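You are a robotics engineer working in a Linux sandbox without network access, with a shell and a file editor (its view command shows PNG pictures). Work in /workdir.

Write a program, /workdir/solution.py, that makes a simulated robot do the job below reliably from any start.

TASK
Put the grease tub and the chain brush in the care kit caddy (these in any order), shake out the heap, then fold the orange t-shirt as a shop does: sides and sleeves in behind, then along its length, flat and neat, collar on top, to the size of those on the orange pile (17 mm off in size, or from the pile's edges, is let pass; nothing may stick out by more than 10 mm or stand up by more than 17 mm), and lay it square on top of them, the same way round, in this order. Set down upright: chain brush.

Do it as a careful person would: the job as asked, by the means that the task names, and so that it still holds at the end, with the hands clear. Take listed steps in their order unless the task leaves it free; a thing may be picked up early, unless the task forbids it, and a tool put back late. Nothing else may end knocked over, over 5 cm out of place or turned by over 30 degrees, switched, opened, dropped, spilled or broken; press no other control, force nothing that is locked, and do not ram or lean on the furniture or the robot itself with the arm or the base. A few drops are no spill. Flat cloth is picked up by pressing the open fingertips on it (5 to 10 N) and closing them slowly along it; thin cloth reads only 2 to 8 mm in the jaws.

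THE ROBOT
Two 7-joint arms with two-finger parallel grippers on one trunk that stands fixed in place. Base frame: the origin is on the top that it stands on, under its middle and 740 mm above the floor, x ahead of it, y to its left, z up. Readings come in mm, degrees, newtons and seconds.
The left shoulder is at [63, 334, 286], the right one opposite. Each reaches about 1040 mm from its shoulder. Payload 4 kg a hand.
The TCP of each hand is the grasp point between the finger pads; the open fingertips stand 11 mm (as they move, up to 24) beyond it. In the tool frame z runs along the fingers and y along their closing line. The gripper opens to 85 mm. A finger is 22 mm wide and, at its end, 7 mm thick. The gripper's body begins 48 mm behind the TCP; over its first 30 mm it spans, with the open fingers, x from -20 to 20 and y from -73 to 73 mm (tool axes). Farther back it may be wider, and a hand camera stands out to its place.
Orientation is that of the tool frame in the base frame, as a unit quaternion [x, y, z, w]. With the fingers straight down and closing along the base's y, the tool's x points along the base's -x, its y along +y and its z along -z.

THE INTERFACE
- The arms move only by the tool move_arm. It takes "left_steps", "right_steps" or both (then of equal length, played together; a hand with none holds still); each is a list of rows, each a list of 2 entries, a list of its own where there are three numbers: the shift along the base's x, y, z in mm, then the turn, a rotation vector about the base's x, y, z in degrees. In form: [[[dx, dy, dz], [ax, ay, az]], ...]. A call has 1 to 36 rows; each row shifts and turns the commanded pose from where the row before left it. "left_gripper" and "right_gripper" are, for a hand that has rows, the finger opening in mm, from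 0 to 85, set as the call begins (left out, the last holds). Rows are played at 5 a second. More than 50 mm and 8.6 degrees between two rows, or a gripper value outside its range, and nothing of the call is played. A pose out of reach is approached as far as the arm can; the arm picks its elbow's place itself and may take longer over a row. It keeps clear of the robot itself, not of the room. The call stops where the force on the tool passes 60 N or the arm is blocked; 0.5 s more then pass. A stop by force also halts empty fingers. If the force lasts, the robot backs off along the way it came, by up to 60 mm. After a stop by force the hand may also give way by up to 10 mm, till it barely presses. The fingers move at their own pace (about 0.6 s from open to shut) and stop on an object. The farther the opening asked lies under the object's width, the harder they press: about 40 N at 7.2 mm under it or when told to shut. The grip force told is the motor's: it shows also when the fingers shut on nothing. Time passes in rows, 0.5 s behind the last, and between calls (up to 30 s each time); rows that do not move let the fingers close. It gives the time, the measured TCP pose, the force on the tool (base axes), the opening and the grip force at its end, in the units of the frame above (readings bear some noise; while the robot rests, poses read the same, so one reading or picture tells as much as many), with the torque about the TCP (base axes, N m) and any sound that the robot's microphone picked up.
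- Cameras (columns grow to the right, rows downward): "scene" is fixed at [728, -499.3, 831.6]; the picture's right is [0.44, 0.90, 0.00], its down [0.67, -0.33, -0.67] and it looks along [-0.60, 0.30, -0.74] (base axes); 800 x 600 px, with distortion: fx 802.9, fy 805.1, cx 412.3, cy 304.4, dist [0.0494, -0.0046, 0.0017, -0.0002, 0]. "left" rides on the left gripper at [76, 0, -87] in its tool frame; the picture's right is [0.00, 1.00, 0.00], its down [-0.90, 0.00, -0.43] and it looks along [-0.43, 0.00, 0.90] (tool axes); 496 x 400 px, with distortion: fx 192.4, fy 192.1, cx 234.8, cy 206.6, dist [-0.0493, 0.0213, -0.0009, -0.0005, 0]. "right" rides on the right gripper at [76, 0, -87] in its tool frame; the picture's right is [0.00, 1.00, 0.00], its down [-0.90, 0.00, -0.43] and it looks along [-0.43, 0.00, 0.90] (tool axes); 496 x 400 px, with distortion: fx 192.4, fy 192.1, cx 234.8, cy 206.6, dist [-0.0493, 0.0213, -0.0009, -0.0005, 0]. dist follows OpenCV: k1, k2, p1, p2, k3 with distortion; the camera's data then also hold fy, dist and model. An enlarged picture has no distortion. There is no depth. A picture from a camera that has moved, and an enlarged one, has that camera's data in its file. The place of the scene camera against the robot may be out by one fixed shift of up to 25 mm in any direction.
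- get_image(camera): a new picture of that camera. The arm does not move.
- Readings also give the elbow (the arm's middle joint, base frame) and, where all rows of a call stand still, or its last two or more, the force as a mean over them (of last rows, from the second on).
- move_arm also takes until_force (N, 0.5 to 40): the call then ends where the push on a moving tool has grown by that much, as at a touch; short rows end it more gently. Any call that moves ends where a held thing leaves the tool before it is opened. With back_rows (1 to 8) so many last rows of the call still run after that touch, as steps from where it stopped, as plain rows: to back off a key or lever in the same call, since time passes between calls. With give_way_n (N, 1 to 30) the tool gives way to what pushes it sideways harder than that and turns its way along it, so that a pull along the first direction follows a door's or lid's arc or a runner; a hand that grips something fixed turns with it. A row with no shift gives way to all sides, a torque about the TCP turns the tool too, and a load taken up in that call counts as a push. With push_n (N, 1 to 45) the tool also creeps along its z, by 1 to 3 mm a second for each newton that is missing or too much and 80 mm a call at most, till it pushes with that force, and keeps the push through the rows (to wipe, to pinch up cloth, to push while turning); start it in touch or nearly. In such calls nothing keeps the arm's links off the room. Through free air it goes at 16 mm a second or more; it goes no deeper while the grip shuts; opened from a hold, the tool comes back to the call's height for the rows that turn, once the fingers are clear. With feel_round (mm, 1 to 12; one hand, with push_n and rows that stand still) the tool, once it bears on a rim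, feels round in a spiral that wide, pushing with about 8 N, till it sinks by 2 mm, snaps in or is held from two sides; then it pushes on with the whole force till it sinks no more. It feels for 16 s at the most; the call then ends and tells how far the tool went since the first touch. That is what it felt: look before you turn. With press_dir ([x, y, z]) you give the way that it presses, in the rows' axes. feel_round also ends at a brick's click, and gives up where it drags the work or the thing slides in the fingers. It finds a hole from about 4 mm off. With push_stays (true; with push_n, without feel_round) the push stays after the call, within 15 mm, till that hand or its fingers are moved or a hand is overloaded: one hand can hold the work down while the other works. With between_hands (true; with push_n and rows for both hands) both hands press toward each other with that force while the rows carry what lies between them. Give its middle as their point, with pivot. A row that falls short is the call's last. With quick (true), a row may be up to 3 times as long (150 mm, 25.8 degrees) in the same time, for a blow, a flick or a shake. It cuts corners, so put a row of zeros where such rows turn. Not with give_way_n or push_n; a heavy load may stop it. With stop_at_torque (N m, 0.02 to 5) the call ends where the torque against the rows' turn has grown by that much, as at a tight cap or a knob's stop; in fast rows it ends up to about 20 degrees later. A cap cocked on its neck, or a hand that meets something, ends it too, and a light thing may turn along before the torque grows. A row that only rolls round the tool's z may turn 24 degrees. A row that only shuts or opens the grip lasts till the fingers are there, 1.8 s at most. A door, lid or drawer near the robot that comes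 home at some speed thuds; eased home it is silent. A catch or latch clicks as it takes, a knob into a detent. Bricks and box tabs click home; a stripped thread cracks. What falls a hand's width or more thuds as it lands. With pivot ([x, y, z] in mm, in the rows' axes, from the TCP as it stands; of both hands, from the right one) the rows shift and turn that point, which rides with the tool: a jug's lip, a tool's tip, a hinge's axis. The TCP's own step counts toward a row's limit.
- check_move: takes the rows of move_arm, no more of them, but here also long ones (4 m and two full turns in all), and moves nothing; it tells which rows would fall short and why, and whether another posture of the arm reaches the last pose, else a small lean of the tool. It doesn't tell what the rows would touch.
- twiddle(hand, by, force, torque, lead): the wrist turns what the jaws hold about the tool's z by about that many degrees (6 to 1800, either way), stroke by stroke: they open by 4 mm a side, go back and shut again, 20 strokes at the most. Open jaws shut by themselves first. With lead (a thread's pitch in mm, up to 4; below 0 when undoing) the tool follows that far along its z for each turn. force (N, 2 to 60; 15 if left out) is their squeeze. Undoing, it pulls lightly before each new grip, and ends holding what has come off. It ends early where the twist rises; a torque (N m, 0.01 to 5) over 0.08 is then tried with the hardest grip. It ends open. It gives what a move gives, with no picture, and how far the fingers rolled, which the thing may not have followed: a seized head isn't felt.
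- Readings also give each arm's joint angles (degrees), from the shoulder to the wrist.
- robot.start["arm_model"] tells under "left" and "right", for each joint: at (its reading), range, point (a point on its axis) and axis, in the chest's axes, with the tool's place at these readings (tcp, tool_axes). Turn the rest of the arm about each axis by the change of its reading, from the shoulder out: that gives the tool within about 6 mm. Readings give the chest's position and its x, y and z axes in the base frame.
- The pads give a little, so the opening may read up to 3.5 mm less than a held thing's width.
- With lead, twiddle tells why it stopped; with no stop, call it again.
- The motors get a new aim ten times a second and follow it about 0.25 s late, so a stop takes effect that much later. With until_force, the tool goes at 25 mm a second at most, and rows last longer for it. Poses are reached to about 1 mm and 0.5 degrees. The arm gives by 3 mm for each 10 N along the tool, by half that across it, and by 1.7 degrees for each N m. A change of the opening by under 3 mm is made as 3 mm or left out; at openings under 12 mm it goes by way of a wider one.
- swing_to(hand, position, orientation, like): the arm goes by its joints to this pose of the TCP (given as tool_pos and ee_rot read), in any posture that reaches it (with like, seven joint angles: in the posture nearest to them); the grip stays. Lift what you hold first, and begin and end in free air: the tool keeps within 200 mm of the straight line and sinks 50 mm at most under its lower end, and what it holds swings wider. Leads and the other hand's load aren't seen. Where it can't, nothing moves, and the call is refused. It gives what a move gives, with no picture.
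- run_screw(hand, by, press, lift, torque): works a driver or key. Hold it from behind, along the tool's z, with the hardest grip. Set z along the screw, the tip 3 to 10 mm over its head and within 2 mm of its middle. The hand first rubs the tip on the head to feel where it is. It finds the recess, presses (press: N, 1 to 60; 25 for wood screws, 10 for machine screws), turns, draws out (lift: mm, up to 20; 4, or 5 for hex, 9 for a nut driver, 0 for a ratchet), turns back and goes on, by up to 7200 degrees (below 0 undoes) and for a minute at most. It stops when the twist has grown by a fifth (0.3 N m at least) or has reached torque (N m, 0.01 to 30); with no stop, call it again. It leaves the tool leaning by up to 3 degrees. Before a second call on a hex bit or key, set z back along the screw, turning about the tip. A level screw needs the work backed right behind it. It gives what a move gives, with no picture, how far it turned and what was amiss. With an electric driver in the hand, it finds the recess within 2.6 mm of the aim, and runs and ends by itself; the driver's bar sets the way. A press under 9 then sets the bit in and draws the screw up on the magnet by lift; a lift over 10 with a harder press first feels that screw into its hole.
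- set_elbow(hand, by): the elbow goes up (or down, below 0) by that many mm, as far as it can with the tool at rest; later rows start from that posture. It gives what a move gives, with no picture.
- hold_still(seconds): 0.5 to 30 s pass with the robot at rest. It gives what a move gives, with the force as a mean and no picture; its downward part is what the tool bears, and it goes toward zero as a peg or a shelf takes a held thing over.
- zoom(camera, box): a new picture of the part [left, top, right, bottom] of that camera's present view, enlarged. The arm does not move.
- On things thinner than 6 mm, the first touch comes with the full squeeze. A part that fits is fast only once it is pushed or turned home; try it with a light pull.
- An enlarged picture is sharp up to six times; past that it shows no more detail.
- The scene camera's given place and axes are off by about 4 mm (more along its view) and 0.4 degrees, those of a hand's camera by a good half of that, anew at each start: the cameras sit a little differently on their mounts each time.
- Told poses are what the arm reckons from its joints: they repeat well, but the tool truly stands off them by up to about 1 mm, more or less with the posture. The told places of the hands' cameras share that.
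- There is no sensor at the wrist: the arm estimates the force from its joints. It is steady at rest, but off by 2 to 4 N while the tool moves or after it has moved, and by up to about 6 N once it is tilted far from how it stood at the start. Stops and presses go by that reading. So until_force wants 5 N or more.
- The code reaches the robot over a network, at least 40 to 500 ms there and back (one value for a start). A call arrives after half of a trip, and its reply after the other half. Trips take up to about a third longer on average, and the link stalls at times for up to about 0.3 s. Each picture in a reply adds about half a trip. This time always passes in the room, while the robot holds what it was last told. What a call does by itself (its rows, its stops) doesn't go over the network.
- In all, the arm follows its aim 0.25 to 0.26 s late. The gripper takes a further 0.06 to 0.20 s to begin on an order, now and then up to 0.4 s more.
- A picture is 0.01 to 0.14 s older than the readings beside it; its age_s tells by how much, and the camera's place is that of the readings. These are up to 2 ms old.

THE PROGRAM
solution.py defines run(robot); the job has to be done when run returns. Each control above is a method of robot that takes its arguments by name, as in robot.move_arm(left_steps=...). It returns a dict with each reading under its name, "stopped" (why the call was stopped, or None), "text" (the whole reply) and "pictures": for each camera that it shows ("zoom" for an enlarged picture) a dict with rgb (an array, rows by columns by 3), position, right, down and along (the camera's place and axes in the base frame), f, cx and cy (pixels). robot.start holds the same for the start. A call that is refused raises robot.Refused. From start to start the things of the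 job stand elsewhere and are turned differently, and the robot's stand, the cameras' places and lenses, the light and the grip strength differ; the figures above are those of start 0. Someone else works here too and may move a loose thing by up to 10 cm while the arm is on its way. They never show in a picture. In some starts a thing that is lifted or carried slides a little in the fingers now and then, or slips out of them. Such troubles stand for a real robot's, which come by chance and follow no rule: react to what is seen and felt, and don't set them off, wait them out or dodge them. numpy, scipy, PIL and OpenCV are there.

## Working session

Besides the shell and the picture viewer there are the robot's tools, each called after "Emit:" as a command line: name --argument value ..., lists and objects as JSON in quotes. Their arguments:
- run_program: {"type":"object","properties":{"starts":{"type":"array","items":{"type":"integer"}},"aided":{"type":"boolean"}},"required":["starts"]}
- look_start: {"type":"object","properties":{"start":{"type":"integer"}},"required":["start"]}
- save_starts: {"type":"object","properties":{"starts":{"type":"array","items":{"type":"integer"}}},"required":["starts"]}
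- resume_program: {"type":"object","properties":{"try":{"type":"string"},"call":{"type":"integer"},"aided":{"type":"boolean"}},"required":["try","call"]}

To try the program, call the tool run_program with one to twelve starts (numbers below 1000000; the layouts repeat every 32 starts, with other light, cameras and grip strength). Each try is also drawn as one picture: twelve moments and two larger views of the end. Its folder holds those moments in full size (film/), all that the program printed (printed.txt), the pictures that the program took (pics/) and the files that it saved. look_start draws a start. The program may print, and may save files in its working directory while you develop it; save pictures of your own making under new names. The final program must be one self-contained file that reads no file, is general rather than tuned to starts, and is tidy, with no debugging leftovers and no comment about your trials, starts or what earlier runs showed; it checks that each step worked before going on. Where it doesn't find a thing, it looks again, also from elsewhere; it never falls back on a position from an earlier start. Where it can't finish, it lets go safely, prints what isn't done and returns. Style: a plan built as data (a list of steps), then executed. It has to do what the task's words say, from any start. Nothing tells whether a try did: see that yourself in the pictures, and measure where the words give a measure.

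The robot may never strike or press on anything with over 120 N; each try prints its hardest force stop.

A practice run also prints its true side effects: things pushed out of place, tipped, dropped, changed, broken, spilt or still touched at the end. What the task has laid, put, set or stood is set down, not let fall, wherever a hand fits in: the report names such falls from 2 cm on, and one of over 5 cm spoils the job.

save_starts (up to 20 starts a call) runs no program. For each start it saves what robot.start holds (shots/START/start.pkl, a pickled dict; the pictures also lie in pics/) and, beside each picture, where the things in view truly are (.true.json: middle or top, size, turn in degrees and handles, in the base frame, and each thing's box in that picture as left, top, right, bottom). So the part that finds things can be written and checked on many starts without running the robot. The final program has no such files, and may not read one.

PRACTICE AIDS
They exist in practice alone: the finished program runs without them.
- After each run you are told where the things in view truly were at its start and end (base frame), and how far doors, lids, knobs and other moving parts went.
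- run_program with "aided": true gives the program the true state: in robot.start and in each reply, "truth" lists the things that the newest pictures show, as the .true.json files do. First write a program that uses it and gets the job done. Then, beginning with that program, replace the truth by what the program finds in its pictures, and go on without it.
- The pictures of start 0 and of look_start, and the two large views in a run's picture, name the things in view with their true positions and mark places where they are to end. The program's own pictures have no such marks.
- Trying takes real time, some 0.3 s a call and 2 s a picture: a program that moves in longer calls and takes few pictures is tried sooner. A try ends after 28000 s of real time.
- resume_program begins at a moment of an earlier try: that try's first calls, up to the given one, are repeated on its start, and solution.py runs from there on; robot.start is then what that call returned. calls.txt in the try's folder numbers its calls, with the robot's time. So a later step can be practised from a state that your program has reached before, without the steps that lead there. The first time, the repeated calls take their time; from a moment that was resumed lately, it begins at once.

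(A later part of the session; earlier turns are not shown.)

View /workdir/v/a.png

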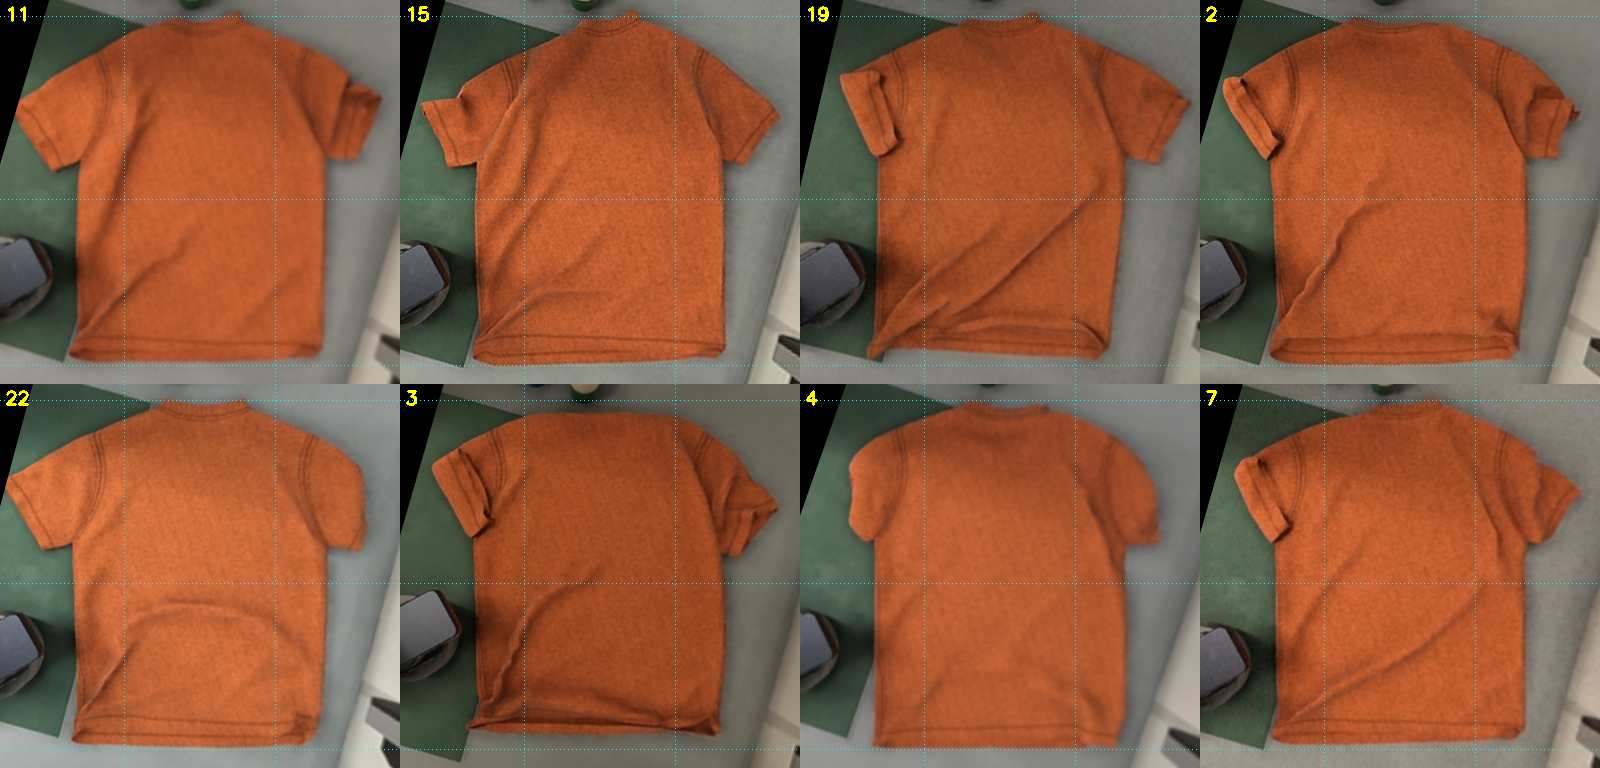

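```bash
cd /workdir && ls && wc -l src/*.py ex*.py && cat src/a_geometry.py src/b_arms.py
```

```text
big.py
build.sh
col.py
dev.py
ex.py
ex2.py
ex3.py
ex4.py
ex_open.py
ex_unfold.py
exc.py
exlib.py
fake.py
fr.py
frs.py
geo.py
hang.py
ik.py
lib.py
lib0.py
mont.py
pics
pics.py
post.py
runs
shots
show.py
solution.py
src
start0
t1.py
t2.py
t3.py
t4.py
tops.py
v
  207 src/a_geometry.py
  158 src/b_arms.py
  135 src/c_vision.py
   76 src/d_handling.py
   48 src/e_shirt.py
   62 src/z_dev.py
  138 ex.py
   65 ex2.py
   31 ex3.py
   16 ex4.py
   99 ex_open.py
   55 ex_unfold.py
   15 exc.py
   39 exlib.py
 1144 total
import cv2
import numpy as np
from scipy import ndimage
from scipy.optimize import least_squares
from scipy.spatial.transform import Rotation

# ---------------------------------------------------------------------------------------------
# Geometry. Work is done in the bench frame: u along the wall, v toward the wall, z up (mm).
# A hand's pose is [u, v, z, yaw, lean u, lean v]: the place of its shut fingertips, the direction
# of its camera's side, and the tilt (degrees) toward which its fingers point.
# ---------------------------------------------------------------------------------------------
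BENCH = Rotation.from_euler("z", -45, degrees=True).as_matrix()
WALL = 450.0
HANDS = ("left", "right")
FOOT = {"left": (BENCH.T @ [60, 330, 0])[:2], "right": (BENCH.T @ [60, -330, 0])[:2]}
SHOULDER_Z, UPPER_ARM, FOREARM, WRIST_TO_TIP, TCP_TO_TIP = 286.0, 421.0, 314.0, 334.0, 24.0
POST = np.array([[0, 0, 0, 0, 0, 35, 48], [-78, -78, 118, 44, 44, 102, 30], [-6, -6, 120, -150, -150, 940, 20]], float)


class Trouble(Exception):
    """A step did not go as planned."""


def other(hand):
    return "right" if hand == "left" else "left"


def norm(a):
    return np.linalg.norm(a, axis=-1)


def unit(a):
    a = np.asarray(a, float)
    return a / np.maximum(norm(a), 1e-9)[..., None]


def heading(d):
    return np.degrees(np.arctan2(d[1], d[0]))


def toward(angle):
    return np.array([np.cos(np.radians(angle)), np.sin(np.radians(angle))])


def left_of(d):
    return np.array([-d[1], d[0]])


def wrap(angle):
    return (angle + 180) % 360 - 180


def moved(q, by=(0, 0), up=0.0):
    shifted = np.array(q, float)
    shifted[:3] += [by[0], by[1], up]
    return shifted


def tool_axes(q):
    """The tool's axes (as columns) in the bench frame, for one pose or many."""
    q = np.asarray(q, float)
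    zero = np.zeros_like(q[..., 0])
    tilt = Rotation.from_rotvec(np.stack([q[..., 5], -q[..., 4], zero], -1), degrees=True)
    turn = Rotation.from_rotvec(np.stack([zero, zero, q[..., 3]], -1), degrees=True)
    return (tilt * turn).as_matrix() * [1, -1, -1]


def pose_from_reading(position, quaternion):
    axes = BENCH.T @ Rotation.from_quat(quaternion).as_matrix()
    lean = unit(axes[:2, 2]) * np.degrees(np.arccos(np.clip(-axes[2, 2], -1, 1)))
    upright = Rotation.from_rotvec([-lean[1], lean[0], 0], degrees=True).as_matrix() @ axes
    return np.array([*(BENCH.T @ position + TCP_TO_TIP * axes[:, 2]), heading(upright[:, 0]), *lean])


def in_range(hand, xy, yaw):
    """The same direction, counted so that the wrist's end stop is not crossed."""
    outward = heading(np.asarray(xy[:2]) - FOOT[hand])
    return outward + wrap(yaw - outward)


def upright_rod(xy, height, radius):
    """An obstacle, given like all others by two ends and a radius."""
    return [xy[0], xy[1], 0, xy[0], xy[1], max(height - 0.6 * radius, 1), radius]


class Chain:
    """An arm's joints: tells how the elbow will swing while the tool follows a path."""

    def __init__(self, model):
        chest = np.array([0, 0, SHOULDER_Z])
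        self.zero = np.array(model["at"])
        self.points = (np.array(model["point"]) + chest) @ BENCH
        self.axes = unit(model["axis"]) @ BENCH
        self.tool = BENCH.T @ np.array(model["tool_axes"]).T
        self.tip = (np.array(model["tcp"]) + chest) @ BENCH + TCP_TO_TIP * self.tool[:, 2]

    def place(self, joints):
        turns = Rotation.from_rotvec(self.axes * (joints - self.zero)[:, None], degrees=True).as_matrix()
        turned, shift, points, axes = np.eye(3), np.zeros(3), [], []
        for point, axis, turn in zip(self.points, self.axes, turns):
            points.append(turned @ point + shift)
            axes.append(turned @ axis)
            shift = shift + turned @ (point - turn @ point)
            turned = turned @ turn
        return turned @ self.tip + shift, turned @ self.tool, np.array(points), np.array(axes)

    def swivel(self, joints):
        """The elbow's angle from upright, about the line from the shoulder to the wrist."""
        points = self.place(joints)[2]
        line, elbow = unit(points[5] - points[1]), points[3] - points[1]
        upward = unit([0, 0, 1] - line * line[2])
        return np.arctan2(elbow @ np.cross(upward, line), elbow @ upward)

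    def nearer(self, joints, q, free=1.0):
        """Joint angles that bring the tool nearer to a pose, with the least change."""
        tip, tool, points, axes = self.place(joints)
        jacobian = np.vstack([np.cross(axes, tip - points).T / 1000, axes.T]) * free
        error = [*(q[:3] - tip) / 1000, *Rotation.from_matrix(tool_axes(q) @ tool.T).as_rotvec()]
        return joints + np.degrees(jacobian.T @ np.linalg.solve(jacobian @ jacobian.T + 1e-5 * np.eye(6), error))

    def follow(self, joints, start, poses):
        """The joint angles at each pose of a path."""
        result = []
        for before, after in zip([start, *poses], poses):
            for q in np.linspace(before, after, 4)[1:]:
                joints = self.nearer(joints, q)
            result.append(joints)
        return np.array(result)

    def untwisted(self, joints, q):
        """The joint angles for the same pose with the upper arm's twist taken out."""
        twist = np.arange(7) == 2
        for angle in np.repeat(np.linspace(joints[2], 0, 20), 2):
            joints = self.nearer(np.where(twist, angle, joints), q, ~twist)
        return joints


def hand_balls(opening):
    """Balls [x, y, z, radius] that cover a hand, in tool axes from its fingertips."""
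    half = opening / 2
    balls = [[0, side * y, z, radius] for y, z, radius in
             ((half + 3, -12, 12), (half + 10, -46, 17), (0.3 * half + 40, -86, 21)) for side in (1, -1)]
    balls += [[0, 0, -99, 40], [0, 0, -144, 45], [0, 0, -199, 45], [0, 0, -264, 45], [0, 0, -334, 58],
              [76, 0, -121, 20], [65, 28, -194, 24], [65, -28, -194, 24], [-52, 0, -134, 24]]
    return np.array(balls, float)


def arm_balls(hand, q, opening, swivel):
    """Balls [poses, balls, 4] that cover hand and arm, and the room that the joints have left."""
    q = np.atleast_2d(q)
    axes, own = tool_axes(q), hand_balls(opening)
    centres = q[:, None, :3] + np.einsum("nij,bj->nbi", axes, own[:, :3])
    shoulder = np.array([*FOOT[hand], SHOULDER_Z])
    wrist = q[:, :3] - WRIST_TO_TIP * axes[:, :, 2]
    span, line = norm(wrist - shoulder), unit(wrist - shoulder)
    along = np.clip((UPPER_ARM ** 2 - FOREARM ** 2 + span ** 2) / (2 * span), 0, UPPER_ARM)
    upward = unit([0, 0, 1] - line * line[:, 2:])
    swivel = np.reshape(swivel, (-1, 1))
    outward = np.cos(swivel) * upward + np.sin(swivel) * np.cross(upward, line)
    elbow = shoulder + line * along[:, None] + outward * np.sqrt(UPPER_ARM ** 2 - along ** 2)[:, None]
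    share = np.array([0.25, 0.5, 0.75, 1.0])[None, :, None]
    forearm = wrist[:, None] + share * (elbow - wrist)[:, None]
    upper = shoulder + (share - 0.25) * (elbow - shoulder)[:, None]
    centres = np.concatenate([centres, forearm, upper], 1)
    radii = np.broadcast_to(np.concatenate([own[:, 3], [45, 45, 48, 64, 66, 50, 50, 52]])[:, None], (*centres.shape[:2], 1))
    bend = np.degrees(np.arccos(np.clip(np.sum(unit(wrist - elbow) * axes[:, :, 2], 1), -1, 1)))
    offset = wrist[:, :2] - FOOT[hand]
    twist = np.abs(q[:, 3] - heading(offset.T))
    slack = np.min([span - 238, 732 - span, norm(offset) - 130, 3 * (117 - bend), 3 * (175 - twist)], 0)
    return np.concatenate([centres, radii], 2), slack


def gap_to_rods(balls, rods):
    gap = np.full(len(balls), np.inf)
    for rod in rods:
        offset, along = balls[..., :3] - rod[:3], rod[3:6] - rod[:3]
        nearest = np.clip(offset @ along / (along @ along), 0, 1)[..., None] * along
        gap = np.minimum(gap, (norm(offset - nearest) - balls[..., 3]).min(1) - rod[6])
    return gap


def gap_between(balls, others):
    a, b = balls[..., :3], others[..., :3]
    squares = np.sum(a * a, -1)[..., None] + np.sum(b * b, -1)[..., None, :] - 2 * a @ np.swapaxes(b, -1, -2)
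    return (np.sqrt(np.maximum(squares, 0)) - balls[..., 3:] - others[..., None, :, 3]).min((-1, -2))


def clearances(hand, q, opening, swivel, things, other_arm):
    """How far each pose keeps the arm from its limits and from all that it could touch."""
    balls, slack = arm_balls(hand, q, opening, swivel)
    gripper = balls[:, :len(hand_balls(opening))]
    column = np.array([upright_rod(FOOT[hand], 290, 50)])
    return {"joints": slack,
            "wall": (WALL - balls[..., 1] - balls[..., 3]).min(1),
            "bench": (gripper[:, 4:, 2] - gripper[:, 4:, 3]).min(1),
            "post": gap_to_rods(balls, POST),
            "itself": np.minimum(gap_to_rods(gripper, column), gap_between(gripper, balls[:, -4:])),
            "things": gap_to_rods(gripper, things),
            "other arm": gap_between(balls, other_arm)}


def block_rods(centre, angle, size, height):
    """Rods that fill a flat block whose length points along the angle."""
    along, radius = toward(angle), height / 2
    ends = [centre + side * (size[1] / 2 - 0.6 * radius) * along for side in (1, -1)]
    offsets = np.linspace(-1, 1, 5) * (size[0] / 2 - 0.6 * radius)
    return [[*(ends[0] + k * left_of(along)), radius, *(ends[1] + k * left_of(along)), radius, radius + 3] for k in offsets]


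# ---------------------------------------------------------------------------------------------
# Motion. A stop is [u, v, z, yaw]; the lean that keeps the arm clear is worked out here.
# ---------------------------------------------------------------------------------------------
LEANS = np.array([[0.0, 0.0]] + [tilt * toward(a) for tilt in (4, 8, 13, 18, 24, 30, 37, 45, 54)
                                 for a in np.arange(0, 360, 15 if tilt > 10 else 30)])
LEAN_CHANGE = norm(LEANS[:, None] - LEANS)
MARGIN = 24.0
STEP, TURN = 46.0, 8.4


class Arms:
    """Moves both hands and keeps the newest readings."""

    def __init__(self, robot):
        self.robot = robot
        self.reading = dict(robot.start)
        self.chain = {hand: Chain(robot.start["arm_model"][hand]) for hand in HANDS}
        self.things = np.zeros((0, 7))
        self.aim = {}
        for hand in HANDS:
            q = self.measured(hand)
            expected = heading(q[:2] - FOOT[hand]) + self.joints(hand)[6] * (-1 if hand == "left" else 1)
            q[3] = expected + wrap(q[3] - expected)
            self.aim[hand] = q

    def measured(self, hand):
        q = pose_from_reading(self.reading[hand + "_tool_pos"], self.reading[hand + "_ee_rot"])
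        if hand in self.aim:
            q[3] = self.aim[hand][3] + wrap(q[3] - self.aim[hand][3])
        return q

    def joints(self, hand):
        return np.array(self.reading[hand + "_joint angles"], float)

    def gap(self, hand):
        return self.reading[hand + "_finger_gap"]

    def force(self, hand):
        return BENCH.T @ self.reading[hand + "_force"]

    def plan(self, stops, opening=None, level=False, spacing=2 * STEP):
        """Poses through the stops, with the least lean that keeps both arms clear.
        With level, the last pose has both fingertips at one height."""
        count = max(len(places) for places in stops.values())
        paths = {hand: [self.aim[hand][:4]] for hand in HANDS}
        for i in range(count):
            goals = {hand: stops[hand][min(i, len(stops[hand]) - 1)] if hand in stops else paths[hand][0] for hand in HANDS}
            moves = [np.array(goals[hand], float) - paths[hand][-1] for hand in HANDS]
            parts = int(np.ceil(max(max(norm(d[:3]) / spacing, abs(d[3]) / (3.8 * TURN), 1) for d in moves)))
            for hand in HANDS:
                paths[hand] += list(np.linspace(paths[hand][-1], goals[hand], parts + 1)[1:])
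        count = len(paths["left"]) - 1
        poses = {hand: np.column_stack([paths[hand][1:], np.tile(self.aim[hand][4:] * (hand not in stops), (count, 1))])
                 for hand in HANDS}
        swivel = {hand: np.full(count, self.chain[hand].swivel(self.joints(hand))) for hand in HANDS}
        width = {hand: max(self.gap(hand), (opening or 0) * (hand in stops)) for hand in HANDS}
        for _ in range(2):
            for hand in stops:
                neighbour = arm_balls(other(hand), poses[other(hand)], width[other(hand)], swivel[other(hand)])[0]
                poses[hand] = self.lean_along(hand, poses[hand], width[hand], swivel[hand], neighbour, level)
                joints = self.chain[hand].follow(self.joints(hand), self.aim[hand], poses[hand])
                swivel[hand] = np.array([self.chain[hand].swivel(angles) for angles in joints])
        return {hand: poses[hand] for hand in stops}

    def lean_along(self, hand, poses, opening, swivel, neighbour, level):
        """The cheapest sequence of leans along a path."""
        change = 0.4 * LEAN_CHANGE + 0.02 * LEAN_CHANGE ** 2
        first = norm(LEANS - self.aim[hand][4:])
        total, choices = 0.4 * first + 0.02 * first ** 2, []
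        for i, q in enumerate(poses):
            options = np.column_stack([np.tile(q[:4], (len(LEANS), 1)), LEANS])
            room = np.array(list(clearances(hand, options, opening, swivel[i], self.things, neighbour[i]).values()))
            lack = np.maximum(MARGIN - room, 0)
            cost = 0.5 * norm(LEANS) + np.sum(0.6 * lack + 0.12 * lack ** 2, 0)
            if level and i == len(poses) - 1:
                cost += 2.5 * np.abs(LEANS @ left_of(toward(q[3]))) + 0.5 * norm(LEANS)
            if i:
                choices.append(np.argmin(total + change, 1))
                total = np.min(total + change, 1)
            total = total + cost
        picked = [np.argmin(total)]
        for choice in reversed(choices):
            picked.append(choice[picked[-1]])
        return np.column_stack([poses[:, :4], LEANS[picked[::-1]]])

    def travel(self, stops, step=STEP, grip=None):
        """Takes one hand or both through their stops."""
        stops = {hand: np.atleast_2d(np.array(places, float)) for hand, places in stops.items()}
        self.go(self.plan(stops, grip, spacing=2 * step), step=step, grip=grip)

    def cut(self, paths, step):
        """Cuts the hands' paths into poses that lie one row apart."""
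        poses = {hand: [self.aim[hand].copy()] for hand in paths}
        for hand in paths:
            if self.aim[hand][2] > 30 and not 0.5 < self.gap(hand) < 15:
                poses[hand][0][:3] += np.clip(self.measured(hand)[:3] - self.aim[hand][:3], -1.5, 1.5)
        for i in range(max(len(path) for path in paths.values())):
            goals = {hand: path[min(i, len(path) - 1)] for hand, path in paths.items()}
            length = step[i] if np.ndim(step) else step
            moves = [goals[hand] - poses[hand][-1] for hand in paths]
            count = max(max(norm(d[:3]) / length, 1.02 * norm(d[3:]) / TURN, 1) for d in moves)
            for hand in paths:
                poses[hand] += list(np.linspace(poses[hand][-1], goals[hand], int(np.ceil(count - 0.01)) + 1)[1:])
        return {hand: np.array(chain) for hand, chain in poses.items()}

    def go(self, paths, step=STEP, grip=None, **options):
        """Takes the hands through their poses together. Tells whether a touch ended the move."""
        chains = self.cut({hand: np.atleast_2d(path) for hand, path in paths.items()}, step)
        count = len(next(iter(chains.values()))) - 1
        for first in range(0, count, 36):
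            call = dict(options)
            for hand, chain in chains.items():
                part = chain[first:first + 37]
                axes = tool_axes(part)
                shifts = np.diff(part[:, :3] - TCP_TO_TIP * axes[:, :, 2], axis=0) @ BENCH.T
                turns = Rotation.from_matrix(BENCH @ axes[1:] @ np.swapaxes(BENCH @ axes[:-1], 1, 2))
                call[hand + "_steps"] = np.stack([shifts, turns.as_rotvec(degrees=True)], 1).tolist()
                if grip is not None:
                    call[hand + "_gripper"] = float(grip)
                self.aim[hand] = part[-1].copy()
            before = {h: self.joints(h) for h in HANDS} #DEV
            reply = self.robot.move_arm(**call)
            self.reading.update(reply)
            trace_move(self, chains, first, reply, before, options) #DEV
            short = "out of reach" in reply["text"] and any(
                norm(self.measured(hand)[:3] - self.aim[hand][:3]) > 8 for hand in chains)
            if reply["stopped"] or short or "push_n" in options:
                for hand in chains:
                    self.aim[hand] = self.measured(hand)
                    self.aim[hand][2] -= 0.3 * max(self.force(hand)[2], 0)
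            if reply["stopped"] and "as much as was asked" in reply["stopped"]:
                return True
            if reply["stopped"] or short:
                raise Trouble(reply["stopped"] or "a pose was out of reach")
        return False

    def grip(self, hands, opening, rows=2, **options):
        self.go({hand: [self.aim[hand]] * rows for hand in hands}, grip=opening, **options)

    def untwist(self, hand):
        """Brings the elbow back over the arm's line. The hand has to be in free air."""
        joints = self.joints(hand)
        if abs(joints[2]) > 12:
            self.reading.update(self.robot.swing_to(
                hand=hand, position=list(self.reading[hand + "_tool_pos"]), orientation=list(self.reading[hand + "_ee_rot"]),
                like=self.chain[hand].untwisted(joints, self.aim[hand]).tolist()))
            DEV["calls"] = DEV.get("calls", 0) + 1; log("#%d untwist" % DEV["calls"], hand, joints.round(), self.joints(hand).round(), self.reading["time_s"], np.round(self.measured(hand) - self.aim[hand], 1), self.reading["text"][:80].split("\n")[0]) #DEV
            self.aim[hand] = self.measured(hand)

    def look(self, camera, box=None):
        if box is None:
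            reply = self.robot.get_image(camera=camera)
        else:
            reply = self.robot.zoom(camera=camera, box=[int(round(side)) for side in box])
        trace_picture(self, camera, box, reply) #DEV
        return View(reply["pictures"][camera if box is None else "zoom"])
```

```bash
cd /workdir && cat src/c_vision.py src/d_handling.py src/e_shirt.py src/z_dev.py
```

```text
# ---------------------------------------------------------------------------------------------
# Pictures
# ---------------------------------------------------------------------------------------------
class View:
    """A picture with its camera, in the bench frame."""

    def __init__(self, picture):
        self.rgb = np.ascontiguousarray(picture["rgb"])
        self.eye = BENCH.T @ picture["position"]
        self.axes = np.array([picture["right"], picture["down"], picture["along"]]) @ BENCH
        self.matrix = np.array([[picture["f"], 0, picture["cx"]],
                                [0, picture.get("fy", picture["f"]), picture["cy"]], [0, 0, 1.0]])
        self.dist = np.zeros(5) if picture.get("dist") is None else np.array(picture["dist"], float)

    def project(self, points):
        local = (np.asarray(points, float) - self.eye) @ self.axes.T
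        depth = np.maximum(local[..., 2], 1e-3)
        x, y = np.clip(local[..., 0] / depth, -3, 3), np.clip(local[..., 1] / depth, -3, 3)
        k1, k2, p1, p2, k3 = self.dist
        r2 = x * x + y * y
        gain = 1 + np.minimum(r2, 3) * (k1 + np.minimum(r2, 3) * (k2 + np.minimum(r2, 3) * k3))
        x, y = (x * gain + 2 * p1 * x * y + p2 * (r2 + 2 * x * x),
                y * gain + p1 * (r2 + 2 * y * y) + 2 * p2 * x * y)
        return np.stack([x, y], -1) * np.diag(self.matrix)[:2] + self.matrix[:2, 2]

    def rays(self, pixels):
        flat = cv2.undistortPoints(np.asarray(pixels, float).reshape(-1, 1, 2), self.matrix, self.dist)[:, 0]
        return np.column_stack([flat, np.ones(len(flat))]) @ self.axes

    def on_level(self, pixels, z):
        rays = self.rays(pixels)
        return (self.eye + rays * ((z - self.eye[2]) / np.minimum(rays[:, 2:], -1e-3)))[:, :2]

    def box_round(self, points, border=6):
        pixels = self.project(points)
        size = self.rgb.shape[1::-1]
        return [*np.clip(pixels.min(0) - border, 0, size), *np.clip(pixels.max(0) + border, 0, size)]

    def plan(self, low, high, z, scale=1.0):
        return Plan(self, low, high, z, scale)


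class Plan:
    """A picture laid onto the level z, seen from above: columns along u, rows along v."""

    def __init__(self, view, low, high, z, scale):
        self.low, self.scale, self.eye, self.z = np.array(low, float), scale, view.eye, z
        u, v = np.meshgrid(np.arange(low[0], high[0], scale), np.arange(low[1], high[1], scale))
        pixels = view.project(np.stack([u, v, np.full_like(u, z)], -1)).astype(np.float32)
        self.grid = np.stack([u, v], -1)
        self.rgb = cv2.remap(view.rgb, pixels[..., 0], pixels[..., 1], cv2.INTER_LINEAR)
        self.seen = np.all((pixels > 1) & (pixels < np.array(view.rgb.shape[1::-1]) - 2), -1)

    def place(self, pixels):
        return self.low + np.asarray(pixels, float) * self.scale

    def sample(self, image, points, order=1):
        index = (np.asarray(points) - self.low) / self.scale
        return ndimage.map_coordinates(image, [index[..., 1], index[..., 0]], order=order, mode="nearest")


def disc(radius):
    size = 2 * int(round(radius)) + 1
    return cv2.getStructuringElement(cv2.MORPH_ELLIPSE, (size, size))


def opened(mask, radius):
    return cv2.morphologyEx(mask.astype(np.uint8), cv2.MORPH_OPEN, disc(radius)) > 0


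def closed(mask, radius):
    return cv2.morphologyEx(mask.astype(np.uint8), cv2.MORPH_CLOSE, disc(radius)) > 0


def grown(mask, radius):
    return cv2.dilate(mask.astype(np.uint8), disc(radius)) > 0


def blobs(mask, least):
    """The connected parts of a mask with at least so many pixels, the largest first."""
    count, labels, stats, _ = cv2.connectedComponentsWithStats(mask.astype(np.uint8))
    order = 1 + np.argsort(-stats[1:, cv2.CC_STAT_AREA])
    return [labels == k for k in order if stats[k, cv2.CC_STAT_AREA] >= least]


def warm_hue(rgb):
    """Hue from red (0) to yellow (1), saturation and redness of each pixel."""
    r, g, b = cv2.split(cv2.GaussianBlur(rgb, (0, 0), 0.8).astype(np.float32))
    return (g - b) / np.maximum(r - b, 1), (r - b) / np.maximum(r, 1), r


def orange(rgb):
    hue, saturation, red = warm_hue(rgb)
    return (hue < 0.46) & (hue > 0.05) & (saturation > 0.5) & (red > 38)


def cloth_mask(plan):
    """The largest orange patch of a plan, its print included."""
    parts = blobs(opened(orange(plan.rgb) & plan.seen, 1), 400 / plan.scale ** 2)
    if not parts:
        raise Trouble("the shirt is not in view")
    return ndimage.binary_fill_holes(closed(parts[0], 3 / plan.scale))


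def cloth_tip(plan, mask, direction, sharp=0.0):
    """The corner that reaches farthest in a direction, and the way it points.
    sharp favours pointed corners over round folds."""
    mask = opened(mask, 1.5 / plan.scale)
    points = plan.grid[mask]
    score = points @ unit(direction)
    if sharp:
        score += sharp * plan.scale * ndimage.distance_transform_edt(~opened(mask, 22 / plan.scale))[mask]
    tip = points[score > score.max() - 2].mean(0)
    for _ in range(2):
        near = points[norm(points - tip) < 28]
        outward = unit(tip - near.mean(0))
        reach = near @ outward
        tip = near[reach > reach.max() - 1].mean(0)
    return tip, outward


def lowest_hanging(view, xy, top):
    """The height of the lower end of the cloth that hangs from the place xy."""
    rows, columns = np.nonzero(opened(orange(view.rgb), 1))
    if len(rows) < 50:
        raise Trouble("no shirt hangs from the hand")
    rays = view.rays(np.column_stack([columns, rows]))
    reach = (rays[:, :2] @ (xy - view.eye[:2])) / np.sum(rays[:, :2] ** 2, 1)
    points = view.eye + rays * reach[:, None]
    near = (reach > 0) & (norm(points[:, :2] - xy) < 110) & (points[:, 2] < top)
    if near.sum() < 50:
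        raise Trouble("no shirt hangs from the hand")
    return np.sort(points[near, 2])[5]


# ---------------------------------------------------------------------------------------------
# Looking at cloth and taking hold of it
# ---------------------------------------------------------------------------------------------
CAMERA_OUT, CAMERA_UP = 76.0, 111.0


def nearest_yaw(hand, xy, direction, near, turns=(0, 180)):
    """The yaw along a line that lies nearest to another one and within the wrist's range."""
    outward = heading(np.asarray(xy[:2]) - FOOT[hand])
    return min((in_range(hand, xy, direction + turn) for turn in turns),
               key=lambda yaw: abs(yaw - near) + 1000 * (abs(yaw - outward) > 155))


def viewpoint(centre, height, yaw):
    """The stop at which a hand's camera stands over a place."""
    return [*(np.asarray(centre, float) + (0.08 * height - CAMERA_OUT) * toward(yaw)), height - CAMERA_UP, yaw]


def close_look(arms, camera, low, high, z=2.0):
    """An enlarged plan of a part of the bench."""
    corners = [[u, v, z] for u in (low[0], high[0]) for v in (low[1], high[1])]
    return arms.look(camera, arms.look(camera).box_round(corners)).plan(low, high, z)


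def reach_down(arms, spots, opening, level=0.0):
    """Sets open fingertips on the cloth. A spot is [u, v, yaw]."""
    paths = arms.plan({hand: [[u, v, level + 55, yaw], [u, v, level, yaw]] for hand, (u, v, yaw) in spots.items()},
                      opening, level=True)
    for hand, path in paths.items():
        last = moved(path[-1], up=11 * abs(np.sin(np.radians(path[-1][4:] @ toward(path[-1][3])))) - 0.5)
        paths[hand] = [*path[:-2], moved(last, up=50), moved(last, up=12), last]
    arms.go(paths, grip=opening, step=[STEP] * (len(paths[hand]) - 1) + [7])


def pinch(arms, spots, opening=40, level=0.0):
    """Pinches the cloth and tells whether each hand has it."""
    reach_down(arms, spots, opening, level)
    arms.grip(list(spots), 0)
    return all(holds_cloth(arms, hand) for hand in spots)


def holds_cloth(arms, hand):
    return 1.0 < arms.gap(hand) < 20


def shake(arms, across, times=2):
    """Both hands flick the hanging cloth to and fro."""
    swings = [(-50, 0), (50, -50)] * times + [(0, 0), (0, 0)]
    arms.go({hand: [moved(arms.aim[hand], out * across, up) for out, up in swings] for hand in HANDS}, step=149, quick=True)


def span(arms):
    return norm(arms.aim["right"][:3] - arms.aim["left"][:3])


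def draw_taut(arms, most):
    """Moves the hands apart until the cloth between them is straight. Tells whether it is."""
    apart = unit(arms.aim["right"][:2] - arms.aim["left"][:2])
    ways = {"left": -apart, "right": apart}
    by = (most - span(arms)) / 2
    taut = arms.go({hand: moved(arms.aim[hand], by * way) for hand, way in ways.items()}, step=4, until_force=7)
    if taut:
        arms.go({hand: moved(arms.aim[hand], -2.5 * way) for hand, way in ways.items()})
    return taut


def pair(centre, angle, width, z, yaws):
    """Stops for both hands, side by side: angle is the direction from the left one to the right one."""
    return {hand: [*(np.asarray(centre) + side * width / 2 * toward(angle)), z, yaw]
            for hand, side, yaw in zip(HANDS, (-1, 1), yaws)}


def in_turn(*pairs):
    return {hand: [stops[hand] for stops in pairs] for hand in HANDS}


# ---------------------------------------------------------------------------------------------
# The shirt's own frame: x across it, y from the hem to the collar, the origin at the collar's top
# ---------------------------------------------------------------------------------------------
HALF_BODY, BODY_LENGTH, NECK_HALF = 157.0, 440.0, 55.0


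class Frame:
    """A place and a direction on the bench."""

    def __init__(self, origin, angle):
        self.origin, self.angle = np.array(origin, float), angle
        self.along = toward(angle)
        self.across = left_of(self.along)

    def place(self, x, y):
        return self.origin + np.multiply.outer(x, self.across) + np.multiply.outer(y, self.along)

    def own(self, points):
        return (np.asarray(points) - self.origin) @ np.column_stack([self.across, self.along])


def depth_map(plan, mask):
    """How far each place lies inside a patch (mm), below zero outside it."""
    inside, outside = ndimage.distance_transform_edt(mask), ndimage.distance_transform_edt(~mask)
    return ndimage.gaussian_filter(np.where(mask, inside - 0.5, 0.5 - outside), 1) * plan.scale


def fit_outline(plan, mask, outline, guess):
    """The frame in which the points of an outline lie best on the patch's edge, and how far off each is."""
    depth = depth_map(plan, mask)

    def misfit(p):
        return plan.sample(depth, Frame(p[:2], p[2]).place(*outline.T))

    p = [*guess.origin, guess.angle]
    for scale in (15, 4):
        p = least_squares(misfit, p, loss="cauchy", f_scale=scale, x_scale=[1, 1, 0.3], diff_step=1e-3).x
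    return Frame(p[:2], p[2]), misfit(p)


def both_sides(*lines):
    half = np.vstack([np.linspace(a, b, int(norm(np.subtract(b, a)) / 10) + 2) for a, b in lines])
    return np.vstack([half, half * [-1, 1]])


SPREAD = both_sides([(HALF_BODY, -395), (HALF_BODY, -215)], [(NECK_HALF + 15, -13), (130, -38)], [(0, -6), (30, -4)])


import pickle, time, builtins
def log(*a):
    with open("log.txt", "a") as f: builtins.print(*a, file=f)
DEV = {"n": 0, "t": time.time(), "truth": None}
def dev_shirt(reply):
    for t in reply.get("truth") or []:
        if t["name"] == "orange t-shirt":
            DEV["truth"] = t
            return t
def dev_corners():
    t = DEV["truth"]
    return np.array([BENCH.T @ c for c in t["own_corners"] + [t["neck"]]])
def trace_move(arms, chains, first, reply, before, options):
    for line in reply["text"].split("\n"):
        if not line.startswith(("left_", "right_", "time_s", "chest", "left joints", "right joints", "stopped in row 1 (", "stops so")):
            log("   >", line[:200])
    n = len(next(iter(chains.values()))[first:first + 37])
    full = {h: chains[h][first:first + 37] if h in chains else np.tile(arms.aim[h], (n, 1)) for h in HANDS}
    sw = {h: np.linspace(arms.chain[h].swivel(before[h]), arms.chain[h].swivel(arms.joints(h)), n) for h in HANDS}
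    DEV["calls"] = DEV.get("calls", 0) + 1
    for h in chains:
        c = full[h]
        cl = clearances(h, c, arms.gap(h), sw[h], arms.things, arm_balls(other(h), full[other(h)], arms.gap(other(h)), sw[other(h)])[0])
        tight = {k: (int(v.min()), int(v.argmin())) for k, v in cl.items() if v.min() < 10}
        q = arms.measured(h)
        log("#%d %s %2d r%3.0f t%.1f" % (DEV["calls"], h[0], len(c) - 1, time.time() - DEV["t"], reply["time_s"]), np.round(q).astype(int).tolist(),
              "e%.1f" % norm(q[:3] - arms.aim[h][:3]), "F", np.round(arms.force(h)).astype(int).tolist(), "gap", arms.gap(h),
              options or "", "sw%d q7 %d" % (np.degrees(sw[h][-1]), arms.joints(h)[6]), ("TIGHT %s" % tight) if tight else "")
    DEV["t"] = time.time()
def trace_picture(arms, camera, box, reply):
    DEV["n"] += 1
    DEV["calls"] = DEV.get("calls", 0) + 1
    t = dev_shirt(reply)
    log("#%d pic" % DEV["calls"], DEV["n"], camera, "zoom" if box is not None else "", *([np.round(dev_corners()).astype(int).tolist(), "open", t["lies_open"], "top", t["top_z"]] if t else []))
    p = dict(reply["pictures"][camera if box is None else "zoom"])
    p["rgb"] = cv2.imencode(".png", p["rgb"])[1]
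    pickle.dump({"pic": p, "truth": reply.get("truth"), "aim": arms.aim, "camera": camera}, open("p%03d.pkl" % DEV["n"], "wb"))
    DEV["t"] = time.time()
def dev_draw(name, plan, mask=None, points=(), lines=()):
    im = np.ascontiguousarray(plan.rgb[:, :, ::-1])
    if mask is not None:
        cv2.drawContours(im, cv2.findContours(mask.astype(np.uint8), cv2.RETR_LIST, cv2.CHAIN_APPROX_NONE)[0], -1, (255, 255, 0), 1)
    px = lambda p: np.round((np.asarray(p)[..., :2] - plan.low) / plan.scale).astype(np.int32)
    for l in lines:
        cv2.polylines(im, [px(l)], True, (255, 0, 0), 1)
    for p in points:
        cv2.circle(im, tuple(px(p).tolist()), 4, (0, 255, 0), -1)
    cv2.imwrite("d%03d_%s.jpg" % (DEV["n"], name), im[::-1])

def dev_thing(robot, name, key="centre"):
    for t in robot.start.get("truth") or []:
        if t["name"] == name and key in t:
            return BENCH.T @ t[key]
def dev_variant(robot, n):
    return int(abs(robot.start["left_tool_pos"][0] + robot.start["right_tool_pos"][1]) * 10) % n

def dev_resume(robot, arms=None):
    if "arm_model" not in robot.start:
        robot.start["arm_model"] = DEV_MODEL
DEV_MODEL = {'left': {'at': [46.39, 37.13, 1.99, 43.58, -1.21, 99.3, 134.96], 'range': [[-175.0, 175.0], [-126.0, 126.0], [-175.0, 175.0], [2.0, 145.0], [-175.0, 175.0], [-117.0, 117.0], [-175.0, 175.0]], 'point': [[60.0, 330.0, -128.3], [63.9, 333.7, 0.0], [156.1, 246.2, 167.8], [239.2, 149.7, 335.4], [380.1, -0.3, 369.0], [453.9, -74.3, 386.1], [453.8, -74.5, 218.6]], 'axis': [[0.0, 0.0, -1.0], [0.7241, 0.6897, 0.0], [0.4163, -0.4371, 0.7973], [0.7046, 0.7093, 0.0209], [0.6977, -0.6978, 0.1618], [0.7071, 0.7071, 0.0001], [0.0001, 0.0, -1.0]], 'slides': [False, False, False, False, False, False, False], 'tcp': [453.8, -74.5, 76.6], 'tool_axes':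 [[-1.0, -0.0006, -0.0001], [-0.0006, 1.0, 0.0], [0.0001, 0.0, -1.0]]}, 'right': {'at': [-13.77, 17.53, 31.51, 77.56, -9.08, 87.4, -135.48], 'range': [[-175.0, 175.0], [-126.0, 126.0], [-175.0, 175.0], [2.0, 145.0], [-175.0, 175.0], [-117.0, 117.0], [-175.0, 175.0]], 'point': [[60.0, -330.0, -128.3], [58.7, -335.2, 0.0], [118.7, -356.5, 200.6], [184.7, -367.0, 400.3], [337.6, -508.4, 389.8], [413.2, -582.5, 385.0], [413.3, -582.3, 217.6]], 'axis': [[0.0, 0.0, 1.0], [0.238, 0.9713, 0.0], [-0.2925, 0.0717, -0.9536], [0.6869, 0.7095, -0.1574], [-0.7126, 0.7001, 0.0453], [0.7008, 0.7134, 0.0003], [-0.0002, -0.0002, 1.0]], 'slides': [False, False, False, False, False, False, False], 'tcp': [413.4, -582.3, 75.5], 'tool_axes': [[-1.0, -0.0005, -0.0002], [-0.0005, 1.0, 0.0002], [0.0002, 0.0002, -1.0]]}}
```

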